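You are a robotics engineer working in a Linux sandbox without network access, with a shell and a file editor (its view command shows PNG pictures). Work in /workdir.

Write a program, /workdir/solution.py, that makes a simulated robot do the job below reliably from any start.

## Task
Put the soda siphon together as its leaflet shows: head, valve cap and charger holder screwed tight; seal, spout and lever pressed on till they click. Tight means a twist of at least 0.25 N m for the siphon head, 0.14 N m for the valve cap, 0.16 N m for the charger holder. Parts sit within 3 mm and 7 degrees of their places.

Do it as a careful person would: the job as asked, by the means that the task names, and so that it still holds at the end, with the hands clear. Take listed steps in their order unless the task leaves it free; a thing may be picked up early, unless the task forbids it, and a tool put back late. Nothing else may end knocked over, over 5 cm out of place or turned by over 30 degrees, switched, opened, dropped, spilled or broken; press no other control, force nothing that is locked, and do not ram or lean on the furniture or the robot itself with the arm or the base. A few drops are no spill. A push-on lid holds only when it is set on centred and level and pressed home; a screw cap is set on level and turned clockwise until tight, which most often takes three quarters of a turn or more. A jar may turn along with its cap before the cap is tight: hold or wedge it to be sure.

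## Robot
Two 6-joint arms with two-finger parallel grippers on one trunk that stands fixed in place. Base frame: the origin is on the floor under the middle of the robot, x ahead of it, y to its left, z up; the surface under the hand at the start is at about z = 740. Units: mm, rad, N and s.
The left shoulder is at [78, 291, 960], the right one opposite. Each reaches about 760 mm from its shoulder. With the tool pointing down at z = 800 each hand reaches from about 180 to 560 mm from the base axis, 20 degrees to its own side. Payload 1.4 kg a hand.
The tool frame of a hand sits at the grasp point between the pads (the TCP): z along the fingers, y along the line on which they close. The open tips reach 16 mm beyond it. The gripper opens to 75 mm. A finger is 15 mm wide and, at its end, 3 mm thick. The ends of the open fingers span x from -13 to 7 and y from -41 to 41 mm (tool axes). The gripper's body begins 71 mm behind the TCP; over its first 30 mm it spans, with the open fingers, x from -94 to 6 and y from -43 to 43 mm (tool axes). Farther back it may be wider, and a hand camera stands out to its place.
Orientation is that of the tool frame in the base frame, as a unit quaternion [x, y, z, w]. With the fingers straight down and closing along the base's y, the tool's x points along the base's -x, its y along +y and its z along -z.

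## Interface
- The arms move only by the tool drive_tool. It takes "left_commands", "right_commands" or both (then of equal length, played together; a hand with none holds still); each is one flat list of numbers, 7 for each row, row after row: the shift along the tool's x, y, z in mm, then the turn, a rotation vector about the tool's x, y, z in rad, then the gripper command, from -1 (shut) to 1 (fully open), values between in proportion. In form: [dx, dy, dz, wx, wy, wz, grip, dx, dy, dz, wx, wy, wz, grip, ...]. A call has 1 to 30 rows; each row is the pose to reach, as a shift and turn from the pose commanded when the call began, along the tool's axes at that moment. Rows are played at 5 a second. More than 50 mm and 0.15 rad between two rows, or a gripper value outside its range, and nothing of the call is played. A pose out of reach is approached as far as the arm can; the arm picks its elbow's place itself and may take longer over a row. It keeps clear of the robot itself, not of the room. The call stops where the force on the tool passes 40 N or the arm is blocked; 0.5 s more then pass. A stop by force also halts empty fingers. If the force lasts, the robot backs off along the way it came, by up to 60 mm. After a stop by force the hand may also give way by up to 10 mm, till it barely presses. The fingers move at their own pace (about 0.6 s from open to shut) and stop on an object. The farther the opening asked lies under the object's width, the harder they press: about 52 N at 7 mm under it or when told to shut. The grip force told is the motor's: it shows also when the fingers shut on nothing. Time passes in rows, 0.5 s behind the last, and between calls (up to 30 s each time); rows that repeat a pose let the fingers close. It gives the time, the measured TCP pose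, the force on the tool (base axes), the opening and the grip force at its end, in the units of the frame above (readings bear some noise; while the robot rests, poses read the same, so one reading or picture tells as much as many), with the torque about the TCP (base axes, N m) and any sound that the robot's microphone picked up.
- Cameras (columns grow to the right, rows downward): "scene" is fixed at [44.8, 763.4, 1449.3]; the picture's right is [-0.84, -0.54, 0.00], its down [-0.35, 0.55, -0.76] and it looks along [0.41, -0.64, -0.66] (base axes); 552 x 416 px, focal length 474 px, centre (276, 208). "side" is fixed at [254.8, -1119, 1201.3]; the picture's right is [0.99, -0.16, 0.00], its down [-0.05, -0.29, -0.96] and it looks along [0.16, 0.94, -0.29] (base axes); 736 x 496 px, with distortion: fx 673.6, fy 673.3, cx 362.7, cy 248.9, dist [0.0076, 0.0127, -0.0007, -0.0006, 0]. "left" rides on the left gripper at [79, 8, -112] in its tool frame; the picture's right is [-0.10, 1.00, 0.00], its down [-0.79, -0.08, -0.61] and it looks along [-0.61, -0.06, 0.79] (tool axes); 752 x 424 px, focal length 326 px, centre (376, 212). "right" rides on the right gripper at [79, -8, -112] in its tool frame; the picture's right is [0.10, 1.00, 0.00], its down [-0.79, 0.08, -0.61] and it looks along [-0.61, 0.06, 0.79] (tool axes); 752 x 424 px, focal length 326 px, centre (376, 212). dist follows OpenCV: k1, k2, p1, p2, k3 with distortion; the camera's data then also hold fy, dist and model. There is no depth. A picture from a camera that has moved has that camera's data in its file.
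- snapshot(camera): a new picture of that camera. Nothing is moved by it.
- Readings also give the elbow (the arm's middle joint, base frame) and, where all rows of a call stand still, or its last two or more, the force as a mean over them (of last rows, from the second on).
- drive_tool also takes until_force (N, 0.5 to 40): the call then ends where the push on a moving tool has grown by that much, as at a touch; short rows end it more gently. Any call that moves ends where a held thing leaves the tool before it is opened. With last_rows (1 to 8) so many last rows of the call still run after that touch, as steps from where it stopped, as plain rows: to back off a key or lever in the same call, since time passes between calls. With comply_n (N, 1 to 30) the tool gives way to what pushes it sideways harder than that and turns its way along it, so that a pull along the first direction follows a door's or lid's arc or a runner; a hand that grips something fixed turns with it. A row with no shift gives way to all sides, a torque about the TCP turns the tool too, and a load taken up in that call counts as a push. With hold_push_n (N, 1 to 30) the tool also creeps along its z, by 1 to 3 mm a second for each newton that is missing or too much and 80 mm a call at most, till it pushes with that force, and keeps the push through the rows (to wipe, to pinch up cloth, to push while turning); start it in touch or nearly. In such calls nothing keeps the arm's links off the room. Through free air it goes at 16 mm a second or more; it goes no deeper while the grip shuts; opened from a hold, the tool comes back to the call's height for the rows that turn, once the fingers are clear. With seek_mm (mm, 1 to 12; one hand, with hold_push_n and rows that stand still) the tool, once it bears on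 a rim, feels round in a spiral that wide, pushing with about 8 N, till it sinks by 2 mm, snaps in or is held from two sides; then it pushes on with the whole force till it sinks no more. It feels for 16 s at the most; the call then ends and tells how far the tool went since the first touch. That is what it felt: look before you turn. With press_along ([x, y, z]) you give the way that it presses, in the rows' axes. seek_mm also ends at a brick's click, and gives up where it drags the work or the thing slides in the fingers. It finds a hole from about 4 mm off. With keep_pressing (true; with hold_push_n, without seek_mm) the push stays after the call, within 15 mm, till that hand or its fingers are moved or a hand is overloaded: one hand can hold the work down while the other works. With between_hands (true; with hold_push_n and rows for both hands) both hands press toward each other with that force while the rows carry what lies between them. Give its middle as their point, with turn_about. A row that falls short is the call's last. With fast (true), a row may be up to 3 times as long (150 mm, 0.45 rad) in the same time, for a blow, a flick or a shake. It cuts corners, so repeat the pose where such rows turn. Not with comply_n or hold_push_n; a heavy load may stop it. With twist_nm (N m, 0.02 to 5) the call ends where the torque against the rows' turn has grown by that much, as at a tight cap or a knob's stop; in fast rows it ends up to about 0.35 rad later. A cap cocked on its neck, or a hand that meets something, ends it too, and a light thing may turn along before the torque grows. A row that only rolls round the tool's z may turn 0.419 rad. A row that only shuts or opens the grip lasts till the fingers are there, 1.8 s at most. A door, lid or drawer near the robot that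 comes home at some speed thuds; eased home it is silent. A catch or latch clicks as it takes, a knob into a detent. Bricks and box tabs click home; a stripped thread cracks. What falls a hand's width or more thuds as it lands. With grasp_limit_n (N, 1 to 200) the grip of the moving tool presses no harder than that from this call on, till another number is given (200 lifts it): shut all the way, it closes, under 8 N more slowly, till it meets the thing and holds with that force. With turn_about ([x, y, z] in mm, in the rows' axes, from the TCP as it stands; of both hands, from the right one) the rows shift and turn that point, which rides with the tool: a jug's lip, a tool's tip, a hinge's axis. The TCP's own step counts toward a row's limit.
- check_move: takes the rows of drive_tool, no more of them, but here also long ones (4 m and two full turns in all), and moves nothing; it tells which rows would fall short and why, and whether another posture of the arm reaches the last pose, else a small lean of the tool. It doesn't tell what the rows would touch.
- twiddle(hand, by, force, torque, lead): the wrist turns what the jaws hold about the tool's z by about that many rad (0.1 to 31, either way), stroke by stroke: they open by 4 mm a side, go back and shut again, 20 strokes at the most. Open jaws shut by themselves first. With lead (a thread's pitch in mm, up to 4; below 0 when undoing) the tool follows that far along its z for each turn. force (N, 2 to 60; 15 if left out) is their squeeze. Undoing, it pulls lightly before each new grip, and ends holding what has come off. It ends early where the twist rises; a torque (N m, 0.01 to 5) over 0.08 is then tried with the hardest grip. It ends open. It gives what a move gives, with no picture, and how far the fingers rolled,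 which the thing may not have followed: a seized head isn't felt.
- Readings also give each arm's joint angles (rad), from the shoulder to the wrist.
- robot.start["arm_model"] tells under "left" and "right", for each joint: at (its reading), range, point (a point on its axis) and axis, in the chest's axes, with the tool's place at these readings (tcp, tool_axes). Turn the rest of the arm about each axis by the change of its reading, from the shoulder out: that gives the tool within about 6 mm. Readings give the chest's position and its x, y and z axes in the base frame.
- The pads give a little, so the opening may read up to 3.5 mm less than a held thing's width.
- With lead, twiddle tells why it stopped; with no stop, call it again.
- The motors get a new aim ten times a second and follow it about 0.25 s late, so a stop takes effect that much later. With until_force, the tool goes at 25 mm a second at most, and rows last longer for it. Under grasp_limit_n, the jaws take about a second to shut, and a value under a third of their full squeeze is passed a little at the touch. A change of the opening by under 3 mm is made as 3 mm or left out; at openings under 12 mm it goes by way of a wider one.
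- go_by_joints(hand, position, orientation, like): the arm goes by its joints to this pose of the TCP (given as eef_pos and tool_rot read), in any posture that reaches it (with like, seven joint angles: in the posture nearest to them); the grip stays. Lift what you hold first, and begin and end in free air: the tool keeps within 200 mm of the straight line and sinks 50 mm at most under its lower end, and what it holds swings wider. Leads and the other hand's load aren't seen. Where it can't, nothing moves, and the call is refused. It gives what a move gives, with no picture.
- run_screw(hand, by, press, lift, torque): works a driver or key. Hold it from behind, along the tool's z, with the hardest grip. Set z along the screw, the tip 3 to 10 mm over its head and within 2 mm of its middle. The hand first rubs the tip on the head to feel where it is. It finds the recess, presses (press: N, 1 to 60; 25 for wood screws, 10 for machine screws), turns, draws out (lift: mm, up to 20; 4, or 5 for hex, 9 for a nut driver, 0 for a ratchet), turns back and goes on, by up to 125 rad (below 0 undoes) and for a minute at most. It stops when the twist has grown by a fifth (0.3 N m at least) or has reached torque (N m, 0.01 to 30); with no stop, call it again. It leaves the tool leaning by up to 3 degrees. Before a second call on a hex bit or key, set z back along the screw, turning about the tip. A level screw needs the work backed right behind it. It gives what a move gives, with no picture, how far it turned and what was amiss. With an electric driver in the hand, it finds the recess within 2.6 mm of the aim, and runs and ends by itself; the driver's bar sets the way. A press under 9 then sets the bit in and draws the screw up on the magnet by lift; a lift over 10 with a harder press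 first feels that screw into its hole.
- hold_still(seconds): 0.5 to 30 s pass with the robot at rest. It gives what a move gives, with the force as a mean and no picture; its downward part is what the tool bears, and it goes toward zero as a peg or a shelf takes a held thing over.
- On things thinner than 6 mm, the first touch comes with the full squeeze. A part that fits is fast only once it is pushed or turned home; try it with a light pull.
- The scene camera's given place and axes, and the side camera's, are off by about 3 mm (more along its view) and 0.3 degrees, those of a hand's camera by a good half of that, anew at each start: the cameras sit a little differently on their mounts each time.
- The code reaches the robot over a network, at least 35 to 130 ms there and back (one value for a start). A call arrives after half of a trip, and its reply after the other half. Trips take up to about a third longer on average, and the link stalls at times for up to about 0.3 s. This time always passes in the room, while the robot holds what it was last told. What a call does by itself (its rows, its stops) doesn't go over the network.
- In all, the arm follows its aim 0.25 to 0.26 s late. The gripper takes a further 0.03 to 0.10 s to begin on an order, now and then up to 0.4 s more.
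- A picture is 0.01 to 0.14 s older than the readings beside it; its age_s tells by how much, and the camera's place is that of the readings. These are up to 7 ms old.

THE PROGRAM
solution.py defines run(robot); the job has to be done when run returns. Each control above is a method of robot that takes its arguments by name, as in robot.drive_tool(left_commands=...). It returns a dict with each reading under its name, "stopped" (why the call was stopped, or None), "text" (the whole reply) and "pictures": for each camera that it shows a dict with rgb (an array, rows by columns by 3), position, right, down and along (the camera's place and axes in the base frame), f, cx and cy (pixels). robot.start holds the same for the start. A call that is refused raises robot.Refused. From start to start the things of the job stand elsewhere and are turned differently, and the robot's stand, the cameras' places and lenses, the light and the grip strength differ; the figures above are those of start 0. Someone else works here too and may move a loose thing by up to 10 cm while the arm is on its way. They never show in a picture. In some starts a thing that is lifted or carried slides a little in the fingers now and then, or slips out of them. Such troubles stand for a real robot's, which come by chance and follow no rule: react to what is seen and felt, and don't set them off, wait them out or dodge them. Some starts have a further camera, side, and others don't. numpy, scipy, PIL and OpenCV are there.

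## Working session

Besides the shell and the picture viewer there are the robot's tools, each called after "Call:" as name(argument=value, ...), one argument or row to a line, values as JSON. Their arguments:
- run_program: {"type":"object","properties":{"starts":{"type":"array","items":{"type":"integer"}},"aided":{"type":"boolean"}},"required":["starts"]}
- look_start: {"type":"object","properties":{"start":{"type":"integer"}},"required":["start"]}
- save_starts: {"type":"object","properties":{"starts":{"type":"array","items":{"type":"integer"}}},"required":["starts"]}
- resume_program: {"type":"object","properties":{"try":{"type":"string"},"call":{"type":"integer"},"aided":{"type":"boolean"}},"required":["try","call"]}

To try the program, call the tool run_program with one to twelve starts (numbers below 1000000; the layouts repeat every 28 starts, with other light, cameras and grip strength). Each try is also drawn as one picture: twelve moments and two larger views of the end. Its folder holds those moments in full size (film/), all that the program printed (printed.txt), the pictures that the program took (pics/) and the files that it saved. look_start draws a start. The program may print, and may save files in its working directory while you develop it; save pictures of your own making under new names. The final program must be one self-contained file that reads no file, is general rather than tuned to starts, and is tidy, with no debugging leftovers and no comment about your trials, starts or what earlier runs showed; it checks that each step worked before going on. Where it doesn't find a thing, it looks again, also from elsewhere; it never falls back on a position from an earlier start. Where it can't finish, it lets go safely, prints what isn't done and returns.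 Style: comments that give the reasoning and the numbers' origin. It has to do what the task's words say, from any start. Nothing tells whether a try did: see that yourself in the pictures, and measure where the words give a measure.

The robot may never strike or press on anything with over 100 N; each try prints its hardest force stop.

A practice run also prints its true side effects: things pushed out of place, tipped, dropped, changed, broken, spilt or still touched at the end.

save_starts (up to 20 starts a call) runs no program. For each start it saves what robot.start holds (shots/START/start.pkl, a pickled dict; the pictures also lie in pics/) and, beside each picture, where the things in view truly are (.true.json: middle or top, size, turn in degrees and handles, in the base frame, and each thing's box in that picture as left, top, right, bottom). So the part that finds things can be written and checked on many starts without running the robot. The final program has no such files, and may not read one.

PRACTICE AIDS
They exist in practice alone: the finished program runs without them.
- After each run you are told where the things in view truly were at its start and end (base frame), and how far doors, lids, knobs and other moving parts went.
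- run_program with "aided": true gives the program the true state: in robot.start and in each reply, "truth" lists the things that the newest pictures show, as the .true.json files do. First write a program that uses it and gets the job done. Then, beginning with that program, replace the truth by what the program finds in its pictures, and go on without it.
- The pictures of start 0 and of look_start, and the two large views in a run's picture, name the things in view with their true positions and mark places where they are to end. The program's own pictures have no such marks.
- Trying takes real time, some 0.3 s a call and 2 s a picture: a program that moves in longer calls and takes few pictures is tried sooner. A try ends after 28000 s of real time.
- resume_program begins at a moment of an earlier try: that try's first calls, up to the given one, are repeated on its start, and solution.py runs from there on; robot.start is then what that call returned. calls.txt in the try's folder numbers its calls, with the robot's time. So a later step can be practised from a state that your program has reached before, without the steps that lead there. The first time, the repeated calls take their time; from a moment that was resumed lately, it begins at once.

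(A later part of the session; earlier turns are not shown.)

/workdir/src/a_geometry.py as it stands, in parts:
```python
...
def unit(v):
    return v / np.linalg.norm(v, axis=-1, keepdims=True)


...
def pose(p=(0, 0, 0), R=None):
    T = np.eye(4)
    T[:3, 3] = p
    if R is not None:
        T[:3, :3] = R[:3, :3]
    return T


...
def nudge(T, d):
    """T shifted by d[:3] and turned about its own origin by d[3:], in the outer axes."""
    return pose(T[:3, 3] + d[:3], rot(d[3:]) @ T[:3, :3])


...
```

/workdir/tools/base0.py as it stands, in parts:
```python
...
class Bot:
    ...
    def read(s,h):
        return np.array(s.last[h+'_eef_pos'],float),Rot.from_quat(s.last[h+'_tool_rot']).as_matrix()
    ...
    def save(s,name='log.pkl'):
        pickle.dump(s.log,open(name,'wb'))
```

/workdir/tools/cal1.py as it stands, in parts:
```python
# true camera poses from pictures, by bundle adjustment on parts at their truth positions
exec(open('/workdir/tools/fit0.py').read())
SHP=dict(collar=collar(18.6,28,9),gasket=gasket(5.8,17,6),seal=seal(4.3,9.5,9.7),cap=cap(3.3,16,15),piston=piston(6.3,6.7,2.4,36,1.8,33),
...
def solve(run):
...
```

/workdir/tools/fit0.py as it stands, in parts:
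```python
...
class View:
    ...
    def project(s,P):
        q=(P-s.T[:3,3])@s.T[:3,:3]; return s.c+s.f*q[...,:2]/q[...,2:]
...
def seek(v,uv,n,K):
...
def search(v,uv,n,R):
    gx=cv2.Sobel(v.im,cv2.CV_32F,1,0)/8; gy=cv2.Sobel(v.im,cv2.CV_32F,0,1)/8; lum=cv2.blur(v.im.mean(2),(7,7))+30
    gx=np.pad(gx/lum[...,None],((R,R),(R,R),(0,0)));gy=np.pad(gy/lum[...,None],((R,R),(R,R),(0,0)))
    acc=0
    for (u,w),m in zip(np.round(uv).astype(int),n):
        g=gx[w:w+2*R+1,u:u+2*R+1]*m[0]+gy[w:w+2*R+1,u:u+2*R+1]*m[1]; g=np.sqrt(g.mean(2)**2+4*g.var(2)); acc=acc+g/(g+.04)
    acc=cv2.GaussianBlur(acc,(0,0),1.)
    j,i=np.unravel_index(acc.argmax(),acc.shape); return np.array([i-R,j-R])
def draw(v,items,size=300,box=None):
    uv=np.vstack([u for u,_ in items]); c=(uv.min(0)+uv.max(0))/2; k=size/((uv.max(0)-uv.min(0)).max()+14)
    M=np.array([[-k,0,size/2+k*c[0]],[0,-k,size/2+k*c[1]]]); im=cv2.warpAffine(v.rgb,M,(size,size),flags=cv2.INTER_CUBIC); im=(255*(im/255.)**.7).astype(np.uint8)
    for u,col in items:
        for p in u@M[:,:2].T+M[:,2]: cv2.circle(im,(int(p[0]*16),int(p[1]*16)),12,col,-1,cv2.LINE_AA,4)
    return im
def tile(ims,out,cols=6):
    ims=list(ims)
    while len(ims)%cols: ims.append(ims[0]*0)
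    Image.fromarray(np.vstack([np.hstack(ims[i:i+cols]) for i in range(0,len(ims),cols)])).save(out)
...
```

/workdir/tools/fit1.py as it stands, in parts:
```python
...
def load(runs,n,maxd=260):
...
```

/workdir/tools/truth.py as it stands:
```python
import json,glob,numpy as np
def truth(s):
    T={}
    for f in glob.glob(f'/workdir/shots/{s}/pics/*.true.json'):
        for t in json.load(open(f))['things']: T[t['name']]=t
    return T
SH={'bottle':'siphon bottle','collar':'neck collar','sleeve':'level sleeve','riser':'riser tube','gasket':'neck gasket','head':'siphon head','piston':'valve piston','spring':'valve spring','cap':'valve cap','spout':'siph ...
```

Call:
run_program(
  starts=[2800,2801,2803,2804,2808,2809,2811,2814,2823,2824],
  aided=true,
)

```text
start 2800: the program ran to its end; ended at 33 s after 29 calls; force stops 0; side effects: none; picture: runs/010_start2800/film.png
truly, at the start (base frame, mm): siphon bottle middle [414.0, 175.0, 832.0], turned -50.0 degrees; neck collar middle [268.0, 306.0, 744.0], turned 5.0 degrees; level sleeve middle [406.0, 418.0, 754.0], turned 26.0 degrees; riser tube middle [625.0, 243.0, 750.0], turned 33.0 degrees; neck gasket middle [377.0, 481.0, 743.0], turned -98.0 degrees; valve piston middle [412.0, -286.0, 758.0], turned -124.0 degrees; valve spring middle [593.0, 129.0, 746.0], turned 56.0 degrees; gas charger middle [307.0, 192.0, 772.0], turned -24.0 degrees; siphon head middle [495.0, -74.0, 771.0], turned 64.0 degrees; valve cap middle [370.0, -206.0, 747.0], turned -4.0 degrees; inlet seal middle [483.0, -239.0, 745.0], turned -167.0 degrees; charger holder middle [367.0, 54.0, 756.0], turned 75.0 degrees; siphon spout middle [320.0, -51.0, 747.0], turned -79.0 degrees; siphon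 lever middle [299.0, -182.0, 749.0], turned 74.0 degrees; draining block middle [526.0, 340.0, 759.0], turned -90.0 degrees
truly, at the end (base frame, mm): siphon bottle middle [414.0, 175.0, 832.0], turned -50.0 degrees; neck collar middle [268.0, 306.0, 744.0], turned 5.0 degrees; level sleeve middle [406.0, 418.0, 754.0], turned 26.0 degrees; riser tube middle [625.0, 243.0, 750.0], turned 33.0 degrees; neck gasket middle [377.0, 481.0, 743.0], turned -98.0 degrees; valve piston middle [412.0, -286.0, 758.0], turned -124.0 degrees; valve spring middle [593.0, 129.0, 746.0], turned 56.0 degrees; gas charger middle [307.0, 192.0, 772.0], turned -24.0 degrees; siphon head middle [495.0, -74.0, 771.0], turned 64.0 degrees; valve cap middle [370.0, -206.0, 747.0], turned -4.0 degrees; inlet seal middle [483.0, -239.0, 745.0], turned -167.0 degrees; charger holder middle [367.0, 54.0, 756.0], turned 75.0 degrees; siphon spout middle [320.0, -51.0, 747.0], turned -79.0 degrees; siphon lever middle [299.0, -182.0, 749.0], turned 74.0 degrees; draining block middle [526.0, 340.0, 759.0], turned -90.0 degrees; walnut fudge bar middle [426.0, 710.0, 748.0], turned 4.0 degrees

start 2801: the program ran to its end; ended at 30 s after 28 calls; force stops 0; side effects: none; picture: runs/010_start2801/film.png
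truly, at the start (base frame, mm): siphon bottle middle [635.0, -179.0, 832.0], turned 83.0 degrees; neck collar middle [742.0, 85.0, 744.0], turned 178.0 degrees; level sleeve middle [508.0, -121.0, 769.0], turned -152.0 degrees; riser tube middle [402.0, 187.0, 750.0], turned -109.0 degrees; neck gasket middle [402.0, 97.0, 743.0], turned 80.0 degrees; valve piston middle [420.0, -201.0, 758.0], turned 92.0 degrees; valve spring middle [607.0, -40.0, 746.0], turned 52.0 degrees; gas charger middle [504.0, -26.0, 772.0], turned 30.0 degrees; siphon head middle [507.0, -296.0, 771.0], turned -12.0 degrees; valve cap middle [488.0, -182.0, 747.0], turned 117.0 degrees; inlet seal middle [373.0, -148.0, 745.0], turned -134.0 degrees; charger holder middle [587.0, -401.0, 756.0], turned 97.0 degrees; siphon spout middle [338.0, -243.0, 747.0], turned -103.0 degrees; siphon lever middle [354.0, -383.0, 749.0], turned 81.0 degrees; walnut fudge bar middle [476.0, 460.0, 748.0], turned 4.0 degrees; brown mailer right inner wall middle [434.0, 589.0, 741.0], turned to 0.0 degrees (shut 90.0, open 0.0)
truly, at the end (base frame, mm): siphon bottle middle [635.0, -179.0, 832.0], turned 83.0 degrees; neck collar middle [742.0, 85.0, 744.0], turned 178.0 degrees; level sleeve middle [508.0, -121.0, 769.0], turned -152.0 degrees; riser tube middle [402.0, 187.0, 750.0], turned -109.0 degrees; neck gasket middle [402.0, 97.0, 743.0], turned 80.0 degrees; valve piston middle [420.0, -201.0, 758.0], turned 92.0 degrees; valve spring middle [607.0, -40.0, 746.0], turned 52.0 degrees; gas charger middle [504.0, -26.0, 772.0], turned 30.0 degrees; siphon head middle [507.0, -296.0, 771.0], turned -12.0 degrees; valve cap middle [488.0, -182.0, 747.0], turned 117.0 degrees; inlet seal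 middle [373.0, -148.0, 745.0], turned -134.0 degrees; charger holder middle [587.0, -401.0, 756.0], turned 97.0 degrees; siphon spout middle [338.0, -243.0, 747.0], turned -103.0 degrees; siphon lever middle [354.0, -383.0, 749.0], turned 81.0 degrees; walnut fudge bar middle [476.0, 460.0, 748.0], turned 4.0 degrees; brown mailer right inner wall middle [434.0, 589.0, 741.0], turned to 0.0 degrees (shut 90.0, open 0.0)
truly, parts that move: brown mailer right inner wall turns from 90 (shut) to 0 (open) degrees: 0 at the start, 0 to 0 on the way, 0 at the end

start 2803: the program ran to its end; ended at 34 s after 29 calls; force stops 0; side effects: none; picture: runs/010_start2803/film.png
truly, at the start (base frame, mm): siphon bottle middle [605.0, 203.0, 832.0], turned 122.0 degrees; neck collar middle [450.0, 470.0, 744.0], turned 38.0 degrees; level sleeve middle [373.0, 455.0, 769.0], turned 174.0 degrees; riser tube middle [426.0, 222.0, 750.0], turned -44.0 degrees; neck gasket middle [667.0, 449.0, 743.0], turned 153.0 degrees; valve piston middle [700.0, 101.0, 758.0], turned -125.0 degrees; valve spring middle [317.0, 50.0, 746.0], turned 180.0 degrees; gas charger middle [317.0, 111.0, 772.0], turned 67.0 degrees; siphon head middle [472.0, 85.0, 771.0], turned 66.0 degrees; valve cap middle [506.0, -65.0, 747.0], turned 46.0 degrees; inlet seal middle [306.0, 194.0, 745.0], turned 24.0 degrees; charger holder middle [663.0, -96.0, 756.0], turned 49.0 degrees; siphon spout middle [375.0, 5.0, 747.0], turned -75.0 degrees; siphon lever middle [418.0, -119.0, 749.0], turned 104.0 degrees; draining block middle [576.0, 390.0, 759.0], turned -90.0 degrees
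truly, at the end (base frame, mm): siphon bottle middle [605.0, 203.0, 832.0], turned 122.0 degrees; neck collar middle [450.0, 470.0, 744.0], turned 38.0 degrees; level sleeve middle [373.0, 455.0, 769.0], turned 174.0 degrees; riser tube middle [426.0, 222.0, 750.0], turned -44.0 degrees; neck gasket middle [667.0, 449.0, 743.0], turned 153.0 degrees; valve piston middle [700.0, 101.0, 758.0], turned -125.0 degrees; valve spring middle [317.0, 50.0, 746.0], turned 180.0 degrees; gas charger middle [317.0, 111.0, 772.0], turned 67.0 degrees; siphon head middle [472.0, 85.0, 771.0], turned 66.0 degrees; valve cap middle [506.0, -65.0, 747.0], turned 46.0 degrees; inlet seal middle [306.0, 194.0, 745.0], turned 24.0 degrees; charger holder middle [663.0, -96.0, 756.0], turned 49.0 degrees; siphon spout middle [375.0, 5.0, 747.0], turned -75.0 degrees; siphon lever middle [418.0, -119.0, 749.0], turned 104.0 degrees; draining block middle [576.0, 390.0, 759.0], turned -90.0 degrees

start 2804: the program ran to its end; ended at 33 s after 29 calls; force stops 0; side effects: none; picture: runs/010_start2804/film.png
truly, at the start (base frame, mm): siphon bottle middle [531.0, 369.0, 832.0], turned -89.0 degrees; neck collar middle [695.0, 14.0, 744.0], turned 150.0 degrees; level sleeve middle [699.0, 339.0, 769.0], turned -46.0 degrees; riser tube middle [461.0, 208.0, 750.0], turned -71.0 degrees; neck gasket middle [414.0, 222.0, 743.0], turned -98.0 degrees; valve piston middle [578.0, 93.0, 758.0], turned 129.0 degrees; valve spring middle [412.0, 110.0, 746.0], turned -10.0 degrees; gas charger middle [692.0, -52.0, 772.0], turned 104.0 degrees; siphon head middle [552.0, -18.0, 771.0], turned -126.0 degrees; valve cap middle [516.0, 122.0, 747.0], turned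 25.0 degrees; inlet seal middle [463.0, -36.0, 745.0], turned 105.0 degrees; charger holder middle [678.0, -285.0, 756.0], turned -108.0 degrees; siphon spout middle [510.0, -177.0, 747.0], turned -100.0 degrees; siphon lever middle [379.0, -176.0, 749.0], turned 105.0 degrees; draining block middle [626.0, 240.0, 759.0], turned -90.0 degrees
truly, at the end (base frame, mm): siphon bottle middle [531.0, 369.0, 832.0], turned -89.0 degrees; neck collar middle [695.0, 14.0, 744.0], turned 150.0 degrees; level sleeve middle [699.0, 339.0, 769.0], turned -46.0 degrees; riser tube middle [461.0, 208.0, 750.0], turned -71.0 degrees; neck gasket middle [414.0, 222.0, 743.0], turned -98.0 degrees; valve piston middle [578.0, 93.0, 758.0], turned 129.0 degrees; valve spring middle [412.0, 110.0, 746.0], turned -10.0 degrees; gas charger middle [692.0, -52.0, 772.0], turned 104.0 degrees; siphon head middle [552.0, -18.0, 771.0], turned -126.0 degrees; valve cap middle [516.0, 122.0, 747.0], turned 25.0 degrees; inlet seal middle [463.0, -36.0, 745.0], turned 105.0 degrees; charger holder middle [678.0, -285.0, 756.0], turned -108.0 degrees; siphon spout middle [510.0, -177.0, 747.0], turned -100.0 degrees; siphon lever middle [379.0, -176.0, 749.0], turned 105.0 degrees; walnut fudge bar middle [526.0, 610.0, 748.0], turned 4.0 degrees; brown mailer right inner wall middle [484.0, 739.0, 741.0], turned to 0.0 degrees (shut 90.0, open 0.0)
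truly, parts that move: brown mailer right inner wall turns from 90 (shut) to 0 (open) degrees: 0 at the start, 0 to 0 on the way, 0 at the end

start 2808: the program ran to its end; ended at 31 s after 28 calls; force stops 0; side effects: none; picture: runs/010_start2808/film.png
truly, at the start (base frame, mm): siphon bottle middle [659.0, 134.0, 832.0], turned 110.0 degrees; neck collar middle [560.0, 85.0, 744.0], turned 50.0 degrees; level sleeve middle [577.0, -157.0, 769.0], turned 28.0 degrees; riser tube middle [665.0, -119.0, 750.0], turned -125.0 degrees; neck gasket middle [463.0, -137.0, 743.0], turned 51.0 degrees; valve piston middle [230.0, -365.0, 758.0], turned -103.0 degrees; valve spring middle [322.0, -273.0, 746.0], turned 75.0 degrees; gas charger middle [511.0, 34.0, 772.0], turned -83.0 degrees; siphon head middle [596.0, -257.0, 771.0], turned -145.0 degrees; valve cap middle [410.0, -356.0, 747.0], turned 65.0 degrees; inlet seal middle [511.0, -83.0, 745.0], turned 119.0 degrees; charger holder middle [347.0, -65.0, 756.0], turned 141.0 degrees; siphon spout middle [412.0, -8.0, 747.0], turned -139.0 degrees; siphon lever middle [213.0, -184.0, 749.0], turned 52.0 degrees
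truly, at the end (base frame, mm): siphon bottle middle [659.0, 134.0, 832.0], turned 110.0 degrees; neck collar middle [560.0, 85.0, 744.0], turned 50.0 degrees; level sleeve middle [577.0, -157.0, 769.0], turned 28.0 degrees; riser tube middle [665.0, -119.0, 750.0], turned -125.0 degrees; neck gasket middle [463.0, -137.0, 743.0], turned 51.0 degrees; valve piston middle [230.0, -365.0, 758.0], turned -103.0 degrees; valve spring middle [322.0, -273.0, 746.0], turned 75.0 degrees; gas charger middle [511.0, 34.0, 772.0], turned -83.0 degrees; siphon head middle [596.0, -257.0, 771.0], turned -145.0 degrees; valve cap middle [410.0, -356.0, 747.0], turned 65.0 degrees; inlet seal middle [511.0, -83.0, 745.0], turned 119.0 degrees; charger holder middle [347.0, -65.0, 756.0], turned 141.0 degrees; siphon spout middle [412.0, -8.0, 747.0], turned -139.0 degrees; siphon lever middle [213.0, -184.0, 749.0], turned 52.0 degrees

start 2809: the program ran to its end; ended at 32 s after 29 calls; force stops 0; side effects: none; picture: runs/010_start2809/film.png
truly, at the start (base frame, mm): siphon bottle middle [574.0, 187.0, 832.0], turned -92.0 degrees; neck collar middle [324.0, 199.0, 744.0], turned -14.0 degrees; level sleeve middle [485.0, 239.0, 769.0], turned -75.0 degrees; riser tube middle [403.0, 385.0, 750.0], turned -144.0 degrees; neck gasket middle [463.0, 540.0, 743.0], turned -24.0 degrees; valve piston middle [394.0, 35.0, 758.0], turned -179.0 degrees; valve spring middle [333.0, 134.0, 746.0], turned -91.0 degrees; gas charger middle [685.0, 494.0, 772.0], turned 136.0 degrees; siphon head middle [505.0, 2.0, 771.0], turned -93.0 degrees; valve cap middle [551.0, -245.0, 747.0], turned 34.0 degrees; inlet seal middle [489.0, 185.0, 745.0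], turned 87.0 degrees; charger holder middle [610.0, -141.0, 756.0], turned 126.0 degrees; siphon spout middle [340.0, 31.0, 747.0], turned -90.0 degrees; siphon lever middle [379.0, -79.0, 749.0], turned 103.0 degrees; draining block middle [576.0, 390.0, 759.0], turned -90.0 degrees
truly, at the end (base frame, mm): siphon bottle middle [574.0, 187.0, 832.0], turned -92.0 degrees; neck collar middle [324.0, 199.0, 744.0], turned -14.0 degrees; level sleeve middle [485.0, 239.0, 769.0], turned -75.0 degrees; riser tube middle [403.0, 385.0, 750.0], turned -144.0 degrees; neck gasket middle [463.0, 540.0, 743.0], turned -24.0 degrees; valve piston middle [394.0, 35.0, 758.0], turned -179.0 degrees; valve spring middle [333.0, 134.0, 746.0], turned -91.0 degrees; gas charger middle [685.0, 494.0, 772.0], turned 136.0 degrees; siphon head middle [505.0, 2.0, 771.0], turned -93.0 degrees; valve cap middle [551.0, -245.0, 747.0], turned 34.0 degrees; inlet seal middle [489.0, 185.0, 745.0], turned 87.0 degrees; charger holder middle [610.0, -141.0, 756.0], turned 126.0 degrees; siphon spout middle [340.0, 31.0, 747.0], turned -90.0 degrees; siphon lever middle [379.0, -79.0, 749.0], turned 103.0 degrees; draining block middle [576.0, 390.0, 759.0], turned -90.0 degrees; walnut fudge bar middle [476.0, 760.0, 748.0], turned 4.0 degrees

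start 2811: the program ran to its end; ended at 30 s after 28 calls; force stops 0; side effects: none; picture: runs/010_start2811/film.png
truly, at the start (base frame, mm): siphon bottle middle [630.0, -14.0, 832.0], turned -177.0 degrees; neck collar middle [503.0, 120.0, 744.0], turned -23.0 degrees; level sleeve middle [449.0, 227.0, 754.0], turned 113.0 degrees; riser tube middle [492.0, 62.0, 750.0], turned 86.0 degrees; neck gasket middle [501.0, 246.0, 743.0], turned 21.0 degrees; valve piston middle [744.0, 58.0, 758.0], turned -97.0 degrees; valve spring middle [405.0, -388.0, 746.0], turned -15.0 degrees; gas charger middle [607.0, 210.0, 772.0], turned 85.0 degrees; siphon head middle [679.0, -168.0, 771.0], turned -152.0 degrees; valve cap middle [552.0, -411.0, 747.0], turned 5.0 degrees; inlet seal middle [627.0, -423.0, 745.0], turned -47.0 degrees; charger holder middle [577.0, -279.0, 756.0], turned 129.0 degrees; siphon spout middle [534.0, -146.0, 747.0], turned -123.0 degrees; siphon lever middle [445.0, -203.0, 749.0], turned 63.0 degrees
truly, at the end (base frame, mm): siphon bottle middle [630.0, -14.0, 832.0], turned -177.0 degrees; neck collar middle [503.0, 120.0, 744.0], turned -23.0 degrees; level sleeve middle [449.0, 227.0, 754.0], turned 113.0 degrees; riser tube middle [492.0, 62.0, 750.0], turned 86.0 degrees; neck gasket middle [501.0, 246.0, 743.0], turned 21.0 degrees; valve piston middle [744.0, 58.0, 758.0], turned -97.0 degrees; valve spring middle [405.0, -388.0, 746.0], turned -15.0 degrees; gas charger middle [607.0, 210.0, 772.0], turned 85.0 degrees; siphon head middle [679.0, -168.0, 771.0], turned -152.0 degrees; valve cap middle [552.0, -411.0, 747.0], turned 5.0 degrees; inlet seal middle [627.0, -423.0, 745.0],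 turned -47.0 degrees; charger holder middle [577.0, -279.0, 756.0], turned 129.0 degrees; siphon spout middle [534.0, -146.0, 747.0], turned -123.0 degrees; siphon lever middle [445.0, -203.0, 749.0], turned 63.0 degrees; walnut fudge bar middle [576.0, 560.0, 748.0], turned 4.0 degrees; brown mailer right inner wall middle [534.0, 689.0, 741.0], turned to 0.0 degrees (shut 90.0, open 0.0)
truly, parts that move: brown mailer right inner wall turns from 90 (shut) to 0 (open) degrees: 0 at the start, 0 to 0 on the way, 0 at the end

start 2814: the program ran to its end; ended at 32 s after 29 calls; force stops 0; side effects: none; picture: runs/010_start2814/film.png
truly, at the start (base frame, mm): siphon bottle middle [524.0, 27.0, 832.0], turned 177.0 degrees; neck collar middle [266.0, 54.0, 744.0], turned 100.0 degrees; level sleeve middle [327.0, 254.0, 769.0], turned -139.0 degrees; riser tube middle [418.0, 202.0, 750.0], turned 179.0 degrees; neck gasket middle [348.0, 182.0, 743.0], turned -85.0 degrees; valve piston middle [603.0, 27.0, 758.0], turned 156.0 degrees; valve spring middle [437.0, 14.0, 746.0], turned 3.0 degrees; gas charger middle [362.0, 151.0, 751.0], turned 7.0 degrees; siphon head middle [520.0, -111.0, 771.0], turned -84.0 degrees; valve cap middle [607.0, -93.0, 747.0], turned -106.0 degrees; inlet seal middle [327.0, -2.0, 745.0], turned 0.0 degrees; charger holder middle [477.0, -335.0, 756.0], turned 94.0 degrees; siphon spout middle [309.0, -124.0, 747.0], turned -95.0 degrees; siphon lever middle [315.0, -241.0, 749.0], turned 82.0 degrees; draining block middle [526.0, 240.0, 759.0], turned -90.0 degrees
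truly, at the end (base frame, mm): siphon bottle middle [524.0, 27.0, 832.0], turned 177.0 degrees; neck collar middle [266.0, 54.0, 744.0], turned 100.0 degrees; level sleeve middle [327.0, 254.0, 769.0], turned -139.0 degrees; riser tube middle [418.0, 202.0, 750.0], turned 179.0 degrees; neck gasket middle [348.0, 182.0, 743.0], turned -85.0 degrees; valve piston middle [603.0, 27.0, 758.0], turned 156.0 degrees; valve spring middle [437.0, 14.0, 746.0], turned 3.0 degrees; gas charger middle [362.0, 151.0, 751.0], turned 7.0 degrees; siphon head middle [520.0, -111.0, 771.0], turned -84.0 degrees; valve cap middle [607.0, -93.0, 747.0], turned -106.0 degrees; inlet seal middle [327.0, -2.0, 745.0], turned 0.0 degrees; charger holder middle [477.0, -335.0, 756.0], turned 94.0 degrees; siphon spout middle [309.0, -124.0, 747.0], turned -95.0 degrees; siphon lever middle [315.0, -241.0, 749.0], turned 82.0 degrees; walnut fudge bar middle [426.0, 610.0, 748.0], turned 4.0 degrees; draining block middle [526.0, 240.0, 759.0], turned -90.0 degrees

start 2823: the program ran to its end; ended at 33 s after 29 calls; force stops 0; side effects: none; picture: runs/010_start2823/film.png
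truly, at the start (base frame, mm): siphon bottle middle [486.0, 132.0, 832.0], turned 9.0 degrees; neck collar middle [707.0, 80.0, 744.0], turned 65.0 degrees; level sleeve middle [604.0, 28.0, 769.0], turned 143.0 degrees; riser tube middle [371.0, 191.0, 750.0], turned -17.0 degrees; neck gasket middle [401.0, 46.0, 743.0], turned 173.0 degrees; valve piston middle [439.0, -219.0, 758.0], turned 38.0 degrees; valve spring middle [549.0, -239.0, 746.0], turned -125.0 degrees; gas charger middle [770.0, 176.0, 772.0], turned -137.0 degrees; siphon head middle [667.0, -117.0, 771.0], turned 133.0 degrees; valve cap middle [538.0, -116.0, 747.0], turned 117.0 degrees; inlet seal middle [633.0, -233.0, 745.0], turned 145.0 degrees; charger holder middle [413.0, -34.0, 756.0], turned 18.0 degrees; siphon spout middle [468.0, -143.0, 747.0], turned -93.0 degrees; siphon lever middle [415.0, -340.0, 749.0], turned 62.0 degrees
truly, at the end (base frame, mm): siphon bottle middle [486.0, 132.0, 832.0], turned 9.0 degrees; neck collar middle [707.0, 80.0, 744.0], turned 65.0 degrees; level sleeve middle [604.0, 28.0, 769.0], turned 143.0 degrees; riser tube middle [371.0, 191.0, 750.0], turned -17.0 degrees; neck gasket middle [401.0, 46.0, 743.0], turned 173.0 degrees; valve piston middle [439.0, -219.0, 758.0], turned 38.0 degrees; valve spring middle [549.0, -239.0, 746.0], turned -125.0 degrees; gas charger middle [770.0, 176.0, 772.0], turned -137.0 degrees; siphon head middle [667.0, -117.0, 771.0], turned 133.0 degrees; valve cap middle [538.0, -116.0, 747.0], turned 117.0 degrees; inlet seal middle [633.0, -233.0, 745.0], turned 145.0 degrees; charger holder middle [413.0, -34.0, 756.0], turned 18.0 degrees; siphon spout middle [468.0, -143.0, 747.0], turned -93.0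 degrees; siphon lever middle [415.0, -340.0, 749.0], turned 62.0 degrees; walnut fudge bar middle [526.0, 560.0, 748.0], turned 4.0 degrees; brown mailer right inner wall middle [484.0, 689.0, 741.0], turned to 0.0 degrees (shut 90.0, open 0.0)
truly, parts that move: brown mailer right inner wall turns from 90 (shut) to 0 (open) degrees: 0 at the start, 0 to 0 on the way, 0 at the end

start 2824: the program ran to its end; ended at 31 s after 28 calls; force stops 0; side effects: none; picture: runs/010_start2824/film.png
truly, at the start (base frame, mm): siphon bottle middle [549.0, -136.0, 832.0], turned 106.0 degrees; neck collar middle [650.0, -14.0, 744.0], turned -93.0 degrees; level sleeve middle [489.0, -22.0, 769.0], turned -178.0 degrees; riser tube middle [394.0, 211.0, 750.0], turned 67.0 degrees; neck gasket middle [653.0, 100.0, 743.0], turned 89.0 degrees; valve piston middle [451.0, -270.0, 758.0], turned 97.0 degrees; valve spring middle [524.0, -243.0, 746.0], turned -122.0 degrees; gas charger middle [423.0, -212.0, 772.0], turned -125.0 degrees; siphon head middle [463.0, -336.0, 771.0], turned -177.0 degrees; valve cap middle [392.0, -148.0, 747.0], turned 65.0 degrees; inlet seal middle [417.0, -444.0, 745.0], turned -60.0 degrees; charger holder middle [555.0, -489.0, 756.0], turned -159.0 degrees; siphon spout middle [341.0, -224.0, 747.0], turned -73.0 degrees; siphon lever middle [340.0, -398.0, 749.0], turned 62.0 degrees; walnut fudge bar middle [476.0, 460.0, 748.0], turned 4.0 degrees; brown mailer right inner wall middle [434.0, 589.0, 741.0], turned to 0.0 degrees (shut 90.0, open 0.0)
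truly, at the end (base frame, mm): siphon bottle middle [549.0, -136.0, 832.0], turned 106.0 degrees; neck collar middle [650.0, -14.0, 744.0], turned -93.0 degrees; level sleeve middle [489.0, -22.0, 769.0], turned -178.0 degrees; riser tube middle [394.0, 211.0, 750.0], turned 67.0 degrees; neck gasket middle [653.0, 100.0, 743.0], turned 89.0 degrees; valve piston middle [451.0, -270.0, 758.0], turned 97.0 degrees; valve spring middle [524.0, -243.0, 746.0], turned -122.0 degrees; gas charger middle [423.0, -212.0, 772.0], turned -125.0 degrees; siphon head middle [463.0, -336.0, 771.0], turned -177.0 degrees; valve cap middle [392.0, -148.0, 747.0], turned 65.0 degrees; inlet seal middle [417.0, -444.0, 745.0], turned -60.0 degrees; charger holder middle [555.0, -489.0, 756.0], turned -159.0 degrees; siphon spout middle [341.0, -224.0, 747.0], turned -73.0 degrees; siphon lever middle [340.0, -398.0, 749.0], turned 62.0 degrees; walnut fudge bar middle [476.0, 460.0, 748.0], turned 4.0 degrees; brown mailer right inner wall middle [434.0, 589.0, 741.0], turned to 0.0 degrees (shut 90.0, open 0.0)
truly, parts that move: brown mailer right inner wall turns from 90 (shut) to 0 (open) degrees: 0 at the start, 0 to 0 on the way, 0 at the end
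```

```bash
cd /workdir && python3 - <<'E'
import pickle,numpy as np,cv2
from PIL import Image
L=pickle.load(open('runs/010_start2803/log.pkl','rb'))
ims=[]
for i in (0,5):
    t,h,r=L[i]; im=r['pictures'][h]['rgb']; print(t,h,r[h+'_gripper_width'])
    ims.append((255*(im/255.)**.55).astype(np.uint8)[::-1,::-1])
Image.fromarray(np.hstack(ims)).save('view/a.png')
E
```

```text
survey left 75.0
half left 22.8
```

View /workdir/view/a.png

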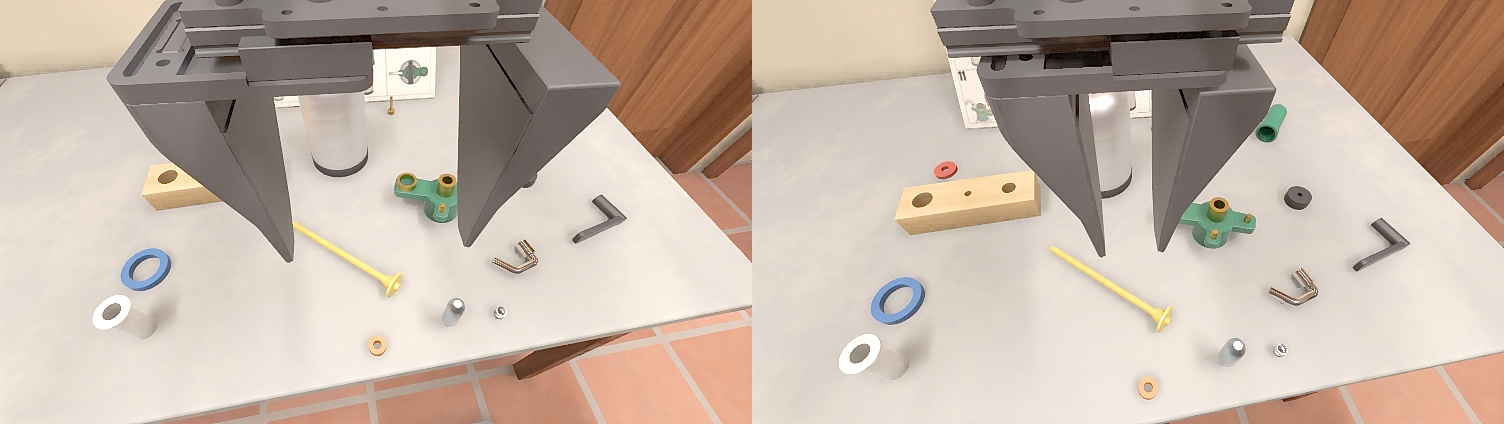

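```bash
cd /workdir && cat > tools/fitfinger.py <<'E'
exec(open('/workdir/tools/fit0.py').read())
import glob
def fingers(w,p):
    xf,xf0,xb0,t0,z1,xb1,t1,z2,xb2,t2,z3,xb3,t3,yf=p
    sec=lambda s,z,a,b,t:[(a,s*(w/2+yf),z),(b,s*(w/2+yf),z),(a,s*(w/2+t),z),(b,s*(w/2+min(t,3.)),z)]
    out=[]
    for s in(1,-1):
        A,B,C,D=sec(s,16,xf0,xb0,t0),sec(s,z1,xf,xb1,t1),sec(s,z2,xf,xb2,t2),sec(s,z3,xf,xb3,t3)
        # silhouette polylines: back inner edge, front outer edge, tip
        for a,b in((A,B),(B,C),(C,D)): out+=[(a[1],b[1]),(a[2],b[2]),(a[0],b[0])]
        out+=[(A[1],A[3]),(A[3],A[2])]
    out=np.array(out,float); s=np.linspace(.15,.85,6)[None,:,None]
    P=(out[:,:1]+s*(out[:,1:]-out[:,:1])); t=np.repeat(unit(out[:,1]-out[:,0])[:,None],6,1)
    return P.reshape(-1,3),t.reshape(-1,3)
names='xf xf0 xb0 t0 z1 xb1 t1 z2 xb2 t2 z3 xb3 t3 yf'.split()
p0=np.array([6,5,-5,2.5,9,-13,3.6,-12,-28,6,-38,-45,15,0.]); sd=np.array([1,1,2,1,3,2,1,4,3,2,.01,3,3,.3]); p=p0.copy()
obs=[]; cams={}
for f in sorted(glob.glob('/workdir/runs/010_*/log.pkl')):
    L=pickle.load(open(f,'rb'))
    for i in(0,5,6,11):
        tag,h,r=L[i]; v=View(r['pictures'][h]); from scipy.spatial.transform import Rotation as Rot
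        s=1 if h=='left' else -1
        v.T=pose((79.3,8*s,-112.2),np.c_[[-.0965*s,.9953,.0008*s],[-.7868,-.0758*s,-.6125],[-.6096,-.0598*s,.7905]]); v.T0=v.T.copy()
        obs.append((v,r[h+'_gripper_width'],cams.setdefault((f,h),len(cams))))
m=len(p); X=np.zeros((len(cams),6))
for v,w,c in obs:
    if w>70:
        P,t=fingers(w,p); uv=v.project(P); d=v.project(P+.1*t)-uv; n=unit(np.c_[-d[:,1],d[:,0]]); o=search(v,uv,n,14); X[c,:3]=-v.T[:3,:3]@np.r_[o*140/326,0]
for it,K in enumerate([5,5,4,4,4,3,3,3,2,2,2,1.5,1.5]):
    N=m+6*len(cams); A=np.zeros((N,N)); b=np.zeros(N); A[:m,:m]=np.diag(1/sd**2); b[:m]=(p0-p)/sd**2; res=[]
    pw=1/np.array([1.7,1.7,1.7,.003,.003,.003])**2; k=np.arange(m,N); A[k,k]+=np.tile(pw,len(cams)); b[m:]-=(X*pw).ravel()
    for v,w,c in obs:
        v.T=nudge(v.T0,X[c]); P,t=fingers(w,p); uv=v.project(P); d=v.project(P+.1*t)-uv; n=unit(np.c_[-d[:,1],d[:,0]]); off,wt=seek(v,uv,n,K)
        J=np.zeros((len(P),N))
        for j in range(m): J[:,j]=((v.project(fingers(w,p+np.eye(m)[j]*1e-3)[0])-uv)*n).sum(1)/1e-3
        for j in range(6): v.T=nudge(v.T0,X[c]+np.eye(6)[j]*1e-5); J[:,m+6*c+j]=((v.project(P)-uv)*n).sum(1)/1e-5
        v.T=nudge(v.T0,X[c]); wt=wt/(1+(off/(K/3))**2)**2*2; wt[np.tile(np.repeat([0,0,1]*3+[0,0],6),2)>0]*=.3
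        A+=J.T@(J*wt[:,None]); b+=J.T@(wt*off); res.append(np.sqrt((wt*off**2).sum()/wt.sum()))
    d=np.linalg.solve(A,b); p+=d[:m]; X+=d[m:].reshape(-1,6)
print(dict(zip(names,p.round(2).tolist())),np.mean(res)); print(X[:,:3].std(0),np.degrees(X[:,3:]).std(0),X.mean(0)); print(X[:,:3].T)
ims=[]
for v,w,c in obs[:4]:
    uv=v.project(fingers(w,p)[0]); ims+=[draw(v,[(uv[:66],(255,0,255))],380),draw(v,[(uv[66:],(255,0,255))],380)]
tile(ims,'/workdir/view/a.png',4)
E
rm -f view/a.png; python3 tools/fitfinger.py
```

```text
{'xf': 5.93, 'xf0': 6.34, 'xb0': -3.4, 't0': 1.84, 'z1': 8.84, 'xb1': -11.74, 't1': 3.79, 'z2': -12.31, 'xb2': -26.58, 't2': 7.46, 'z3': -38.0, 'xb3': -43.88, 't3': 18.27, 'yf': 0.11} 0.19541691459200689
[1.48 0.96 1.89] [0.08 0.04 0.06] [-0.33  0.06 -0.9   0.   -0.   -0.  ]
[[-1.62  0.81 -1.56 -0.6  -1.26  1.04 -1.61 -1.47 -3.02 -1.37  1.86 -2.2   0.08 -0.82  1.83  0.39  1.96 -1.1   1.96  0.15]
 [-1.2   0.87  0.07 -0.35  0.81  1.69 -0.35 -0.24  0.55 -0.09 -1.33  0.5   0.2   2.07 -0.28  0.11  1.09 -0.54 -2.01 -0.38]
 [-0.11 -1.6  -0.16 -1.45  2.83 -1.42  0.9   1.2   2.42  0.09 -5.03 -0.09 -2.53 -0.33 -2.58 -2.94 -1.62 -0.32 -3.29 -1.99]]
```

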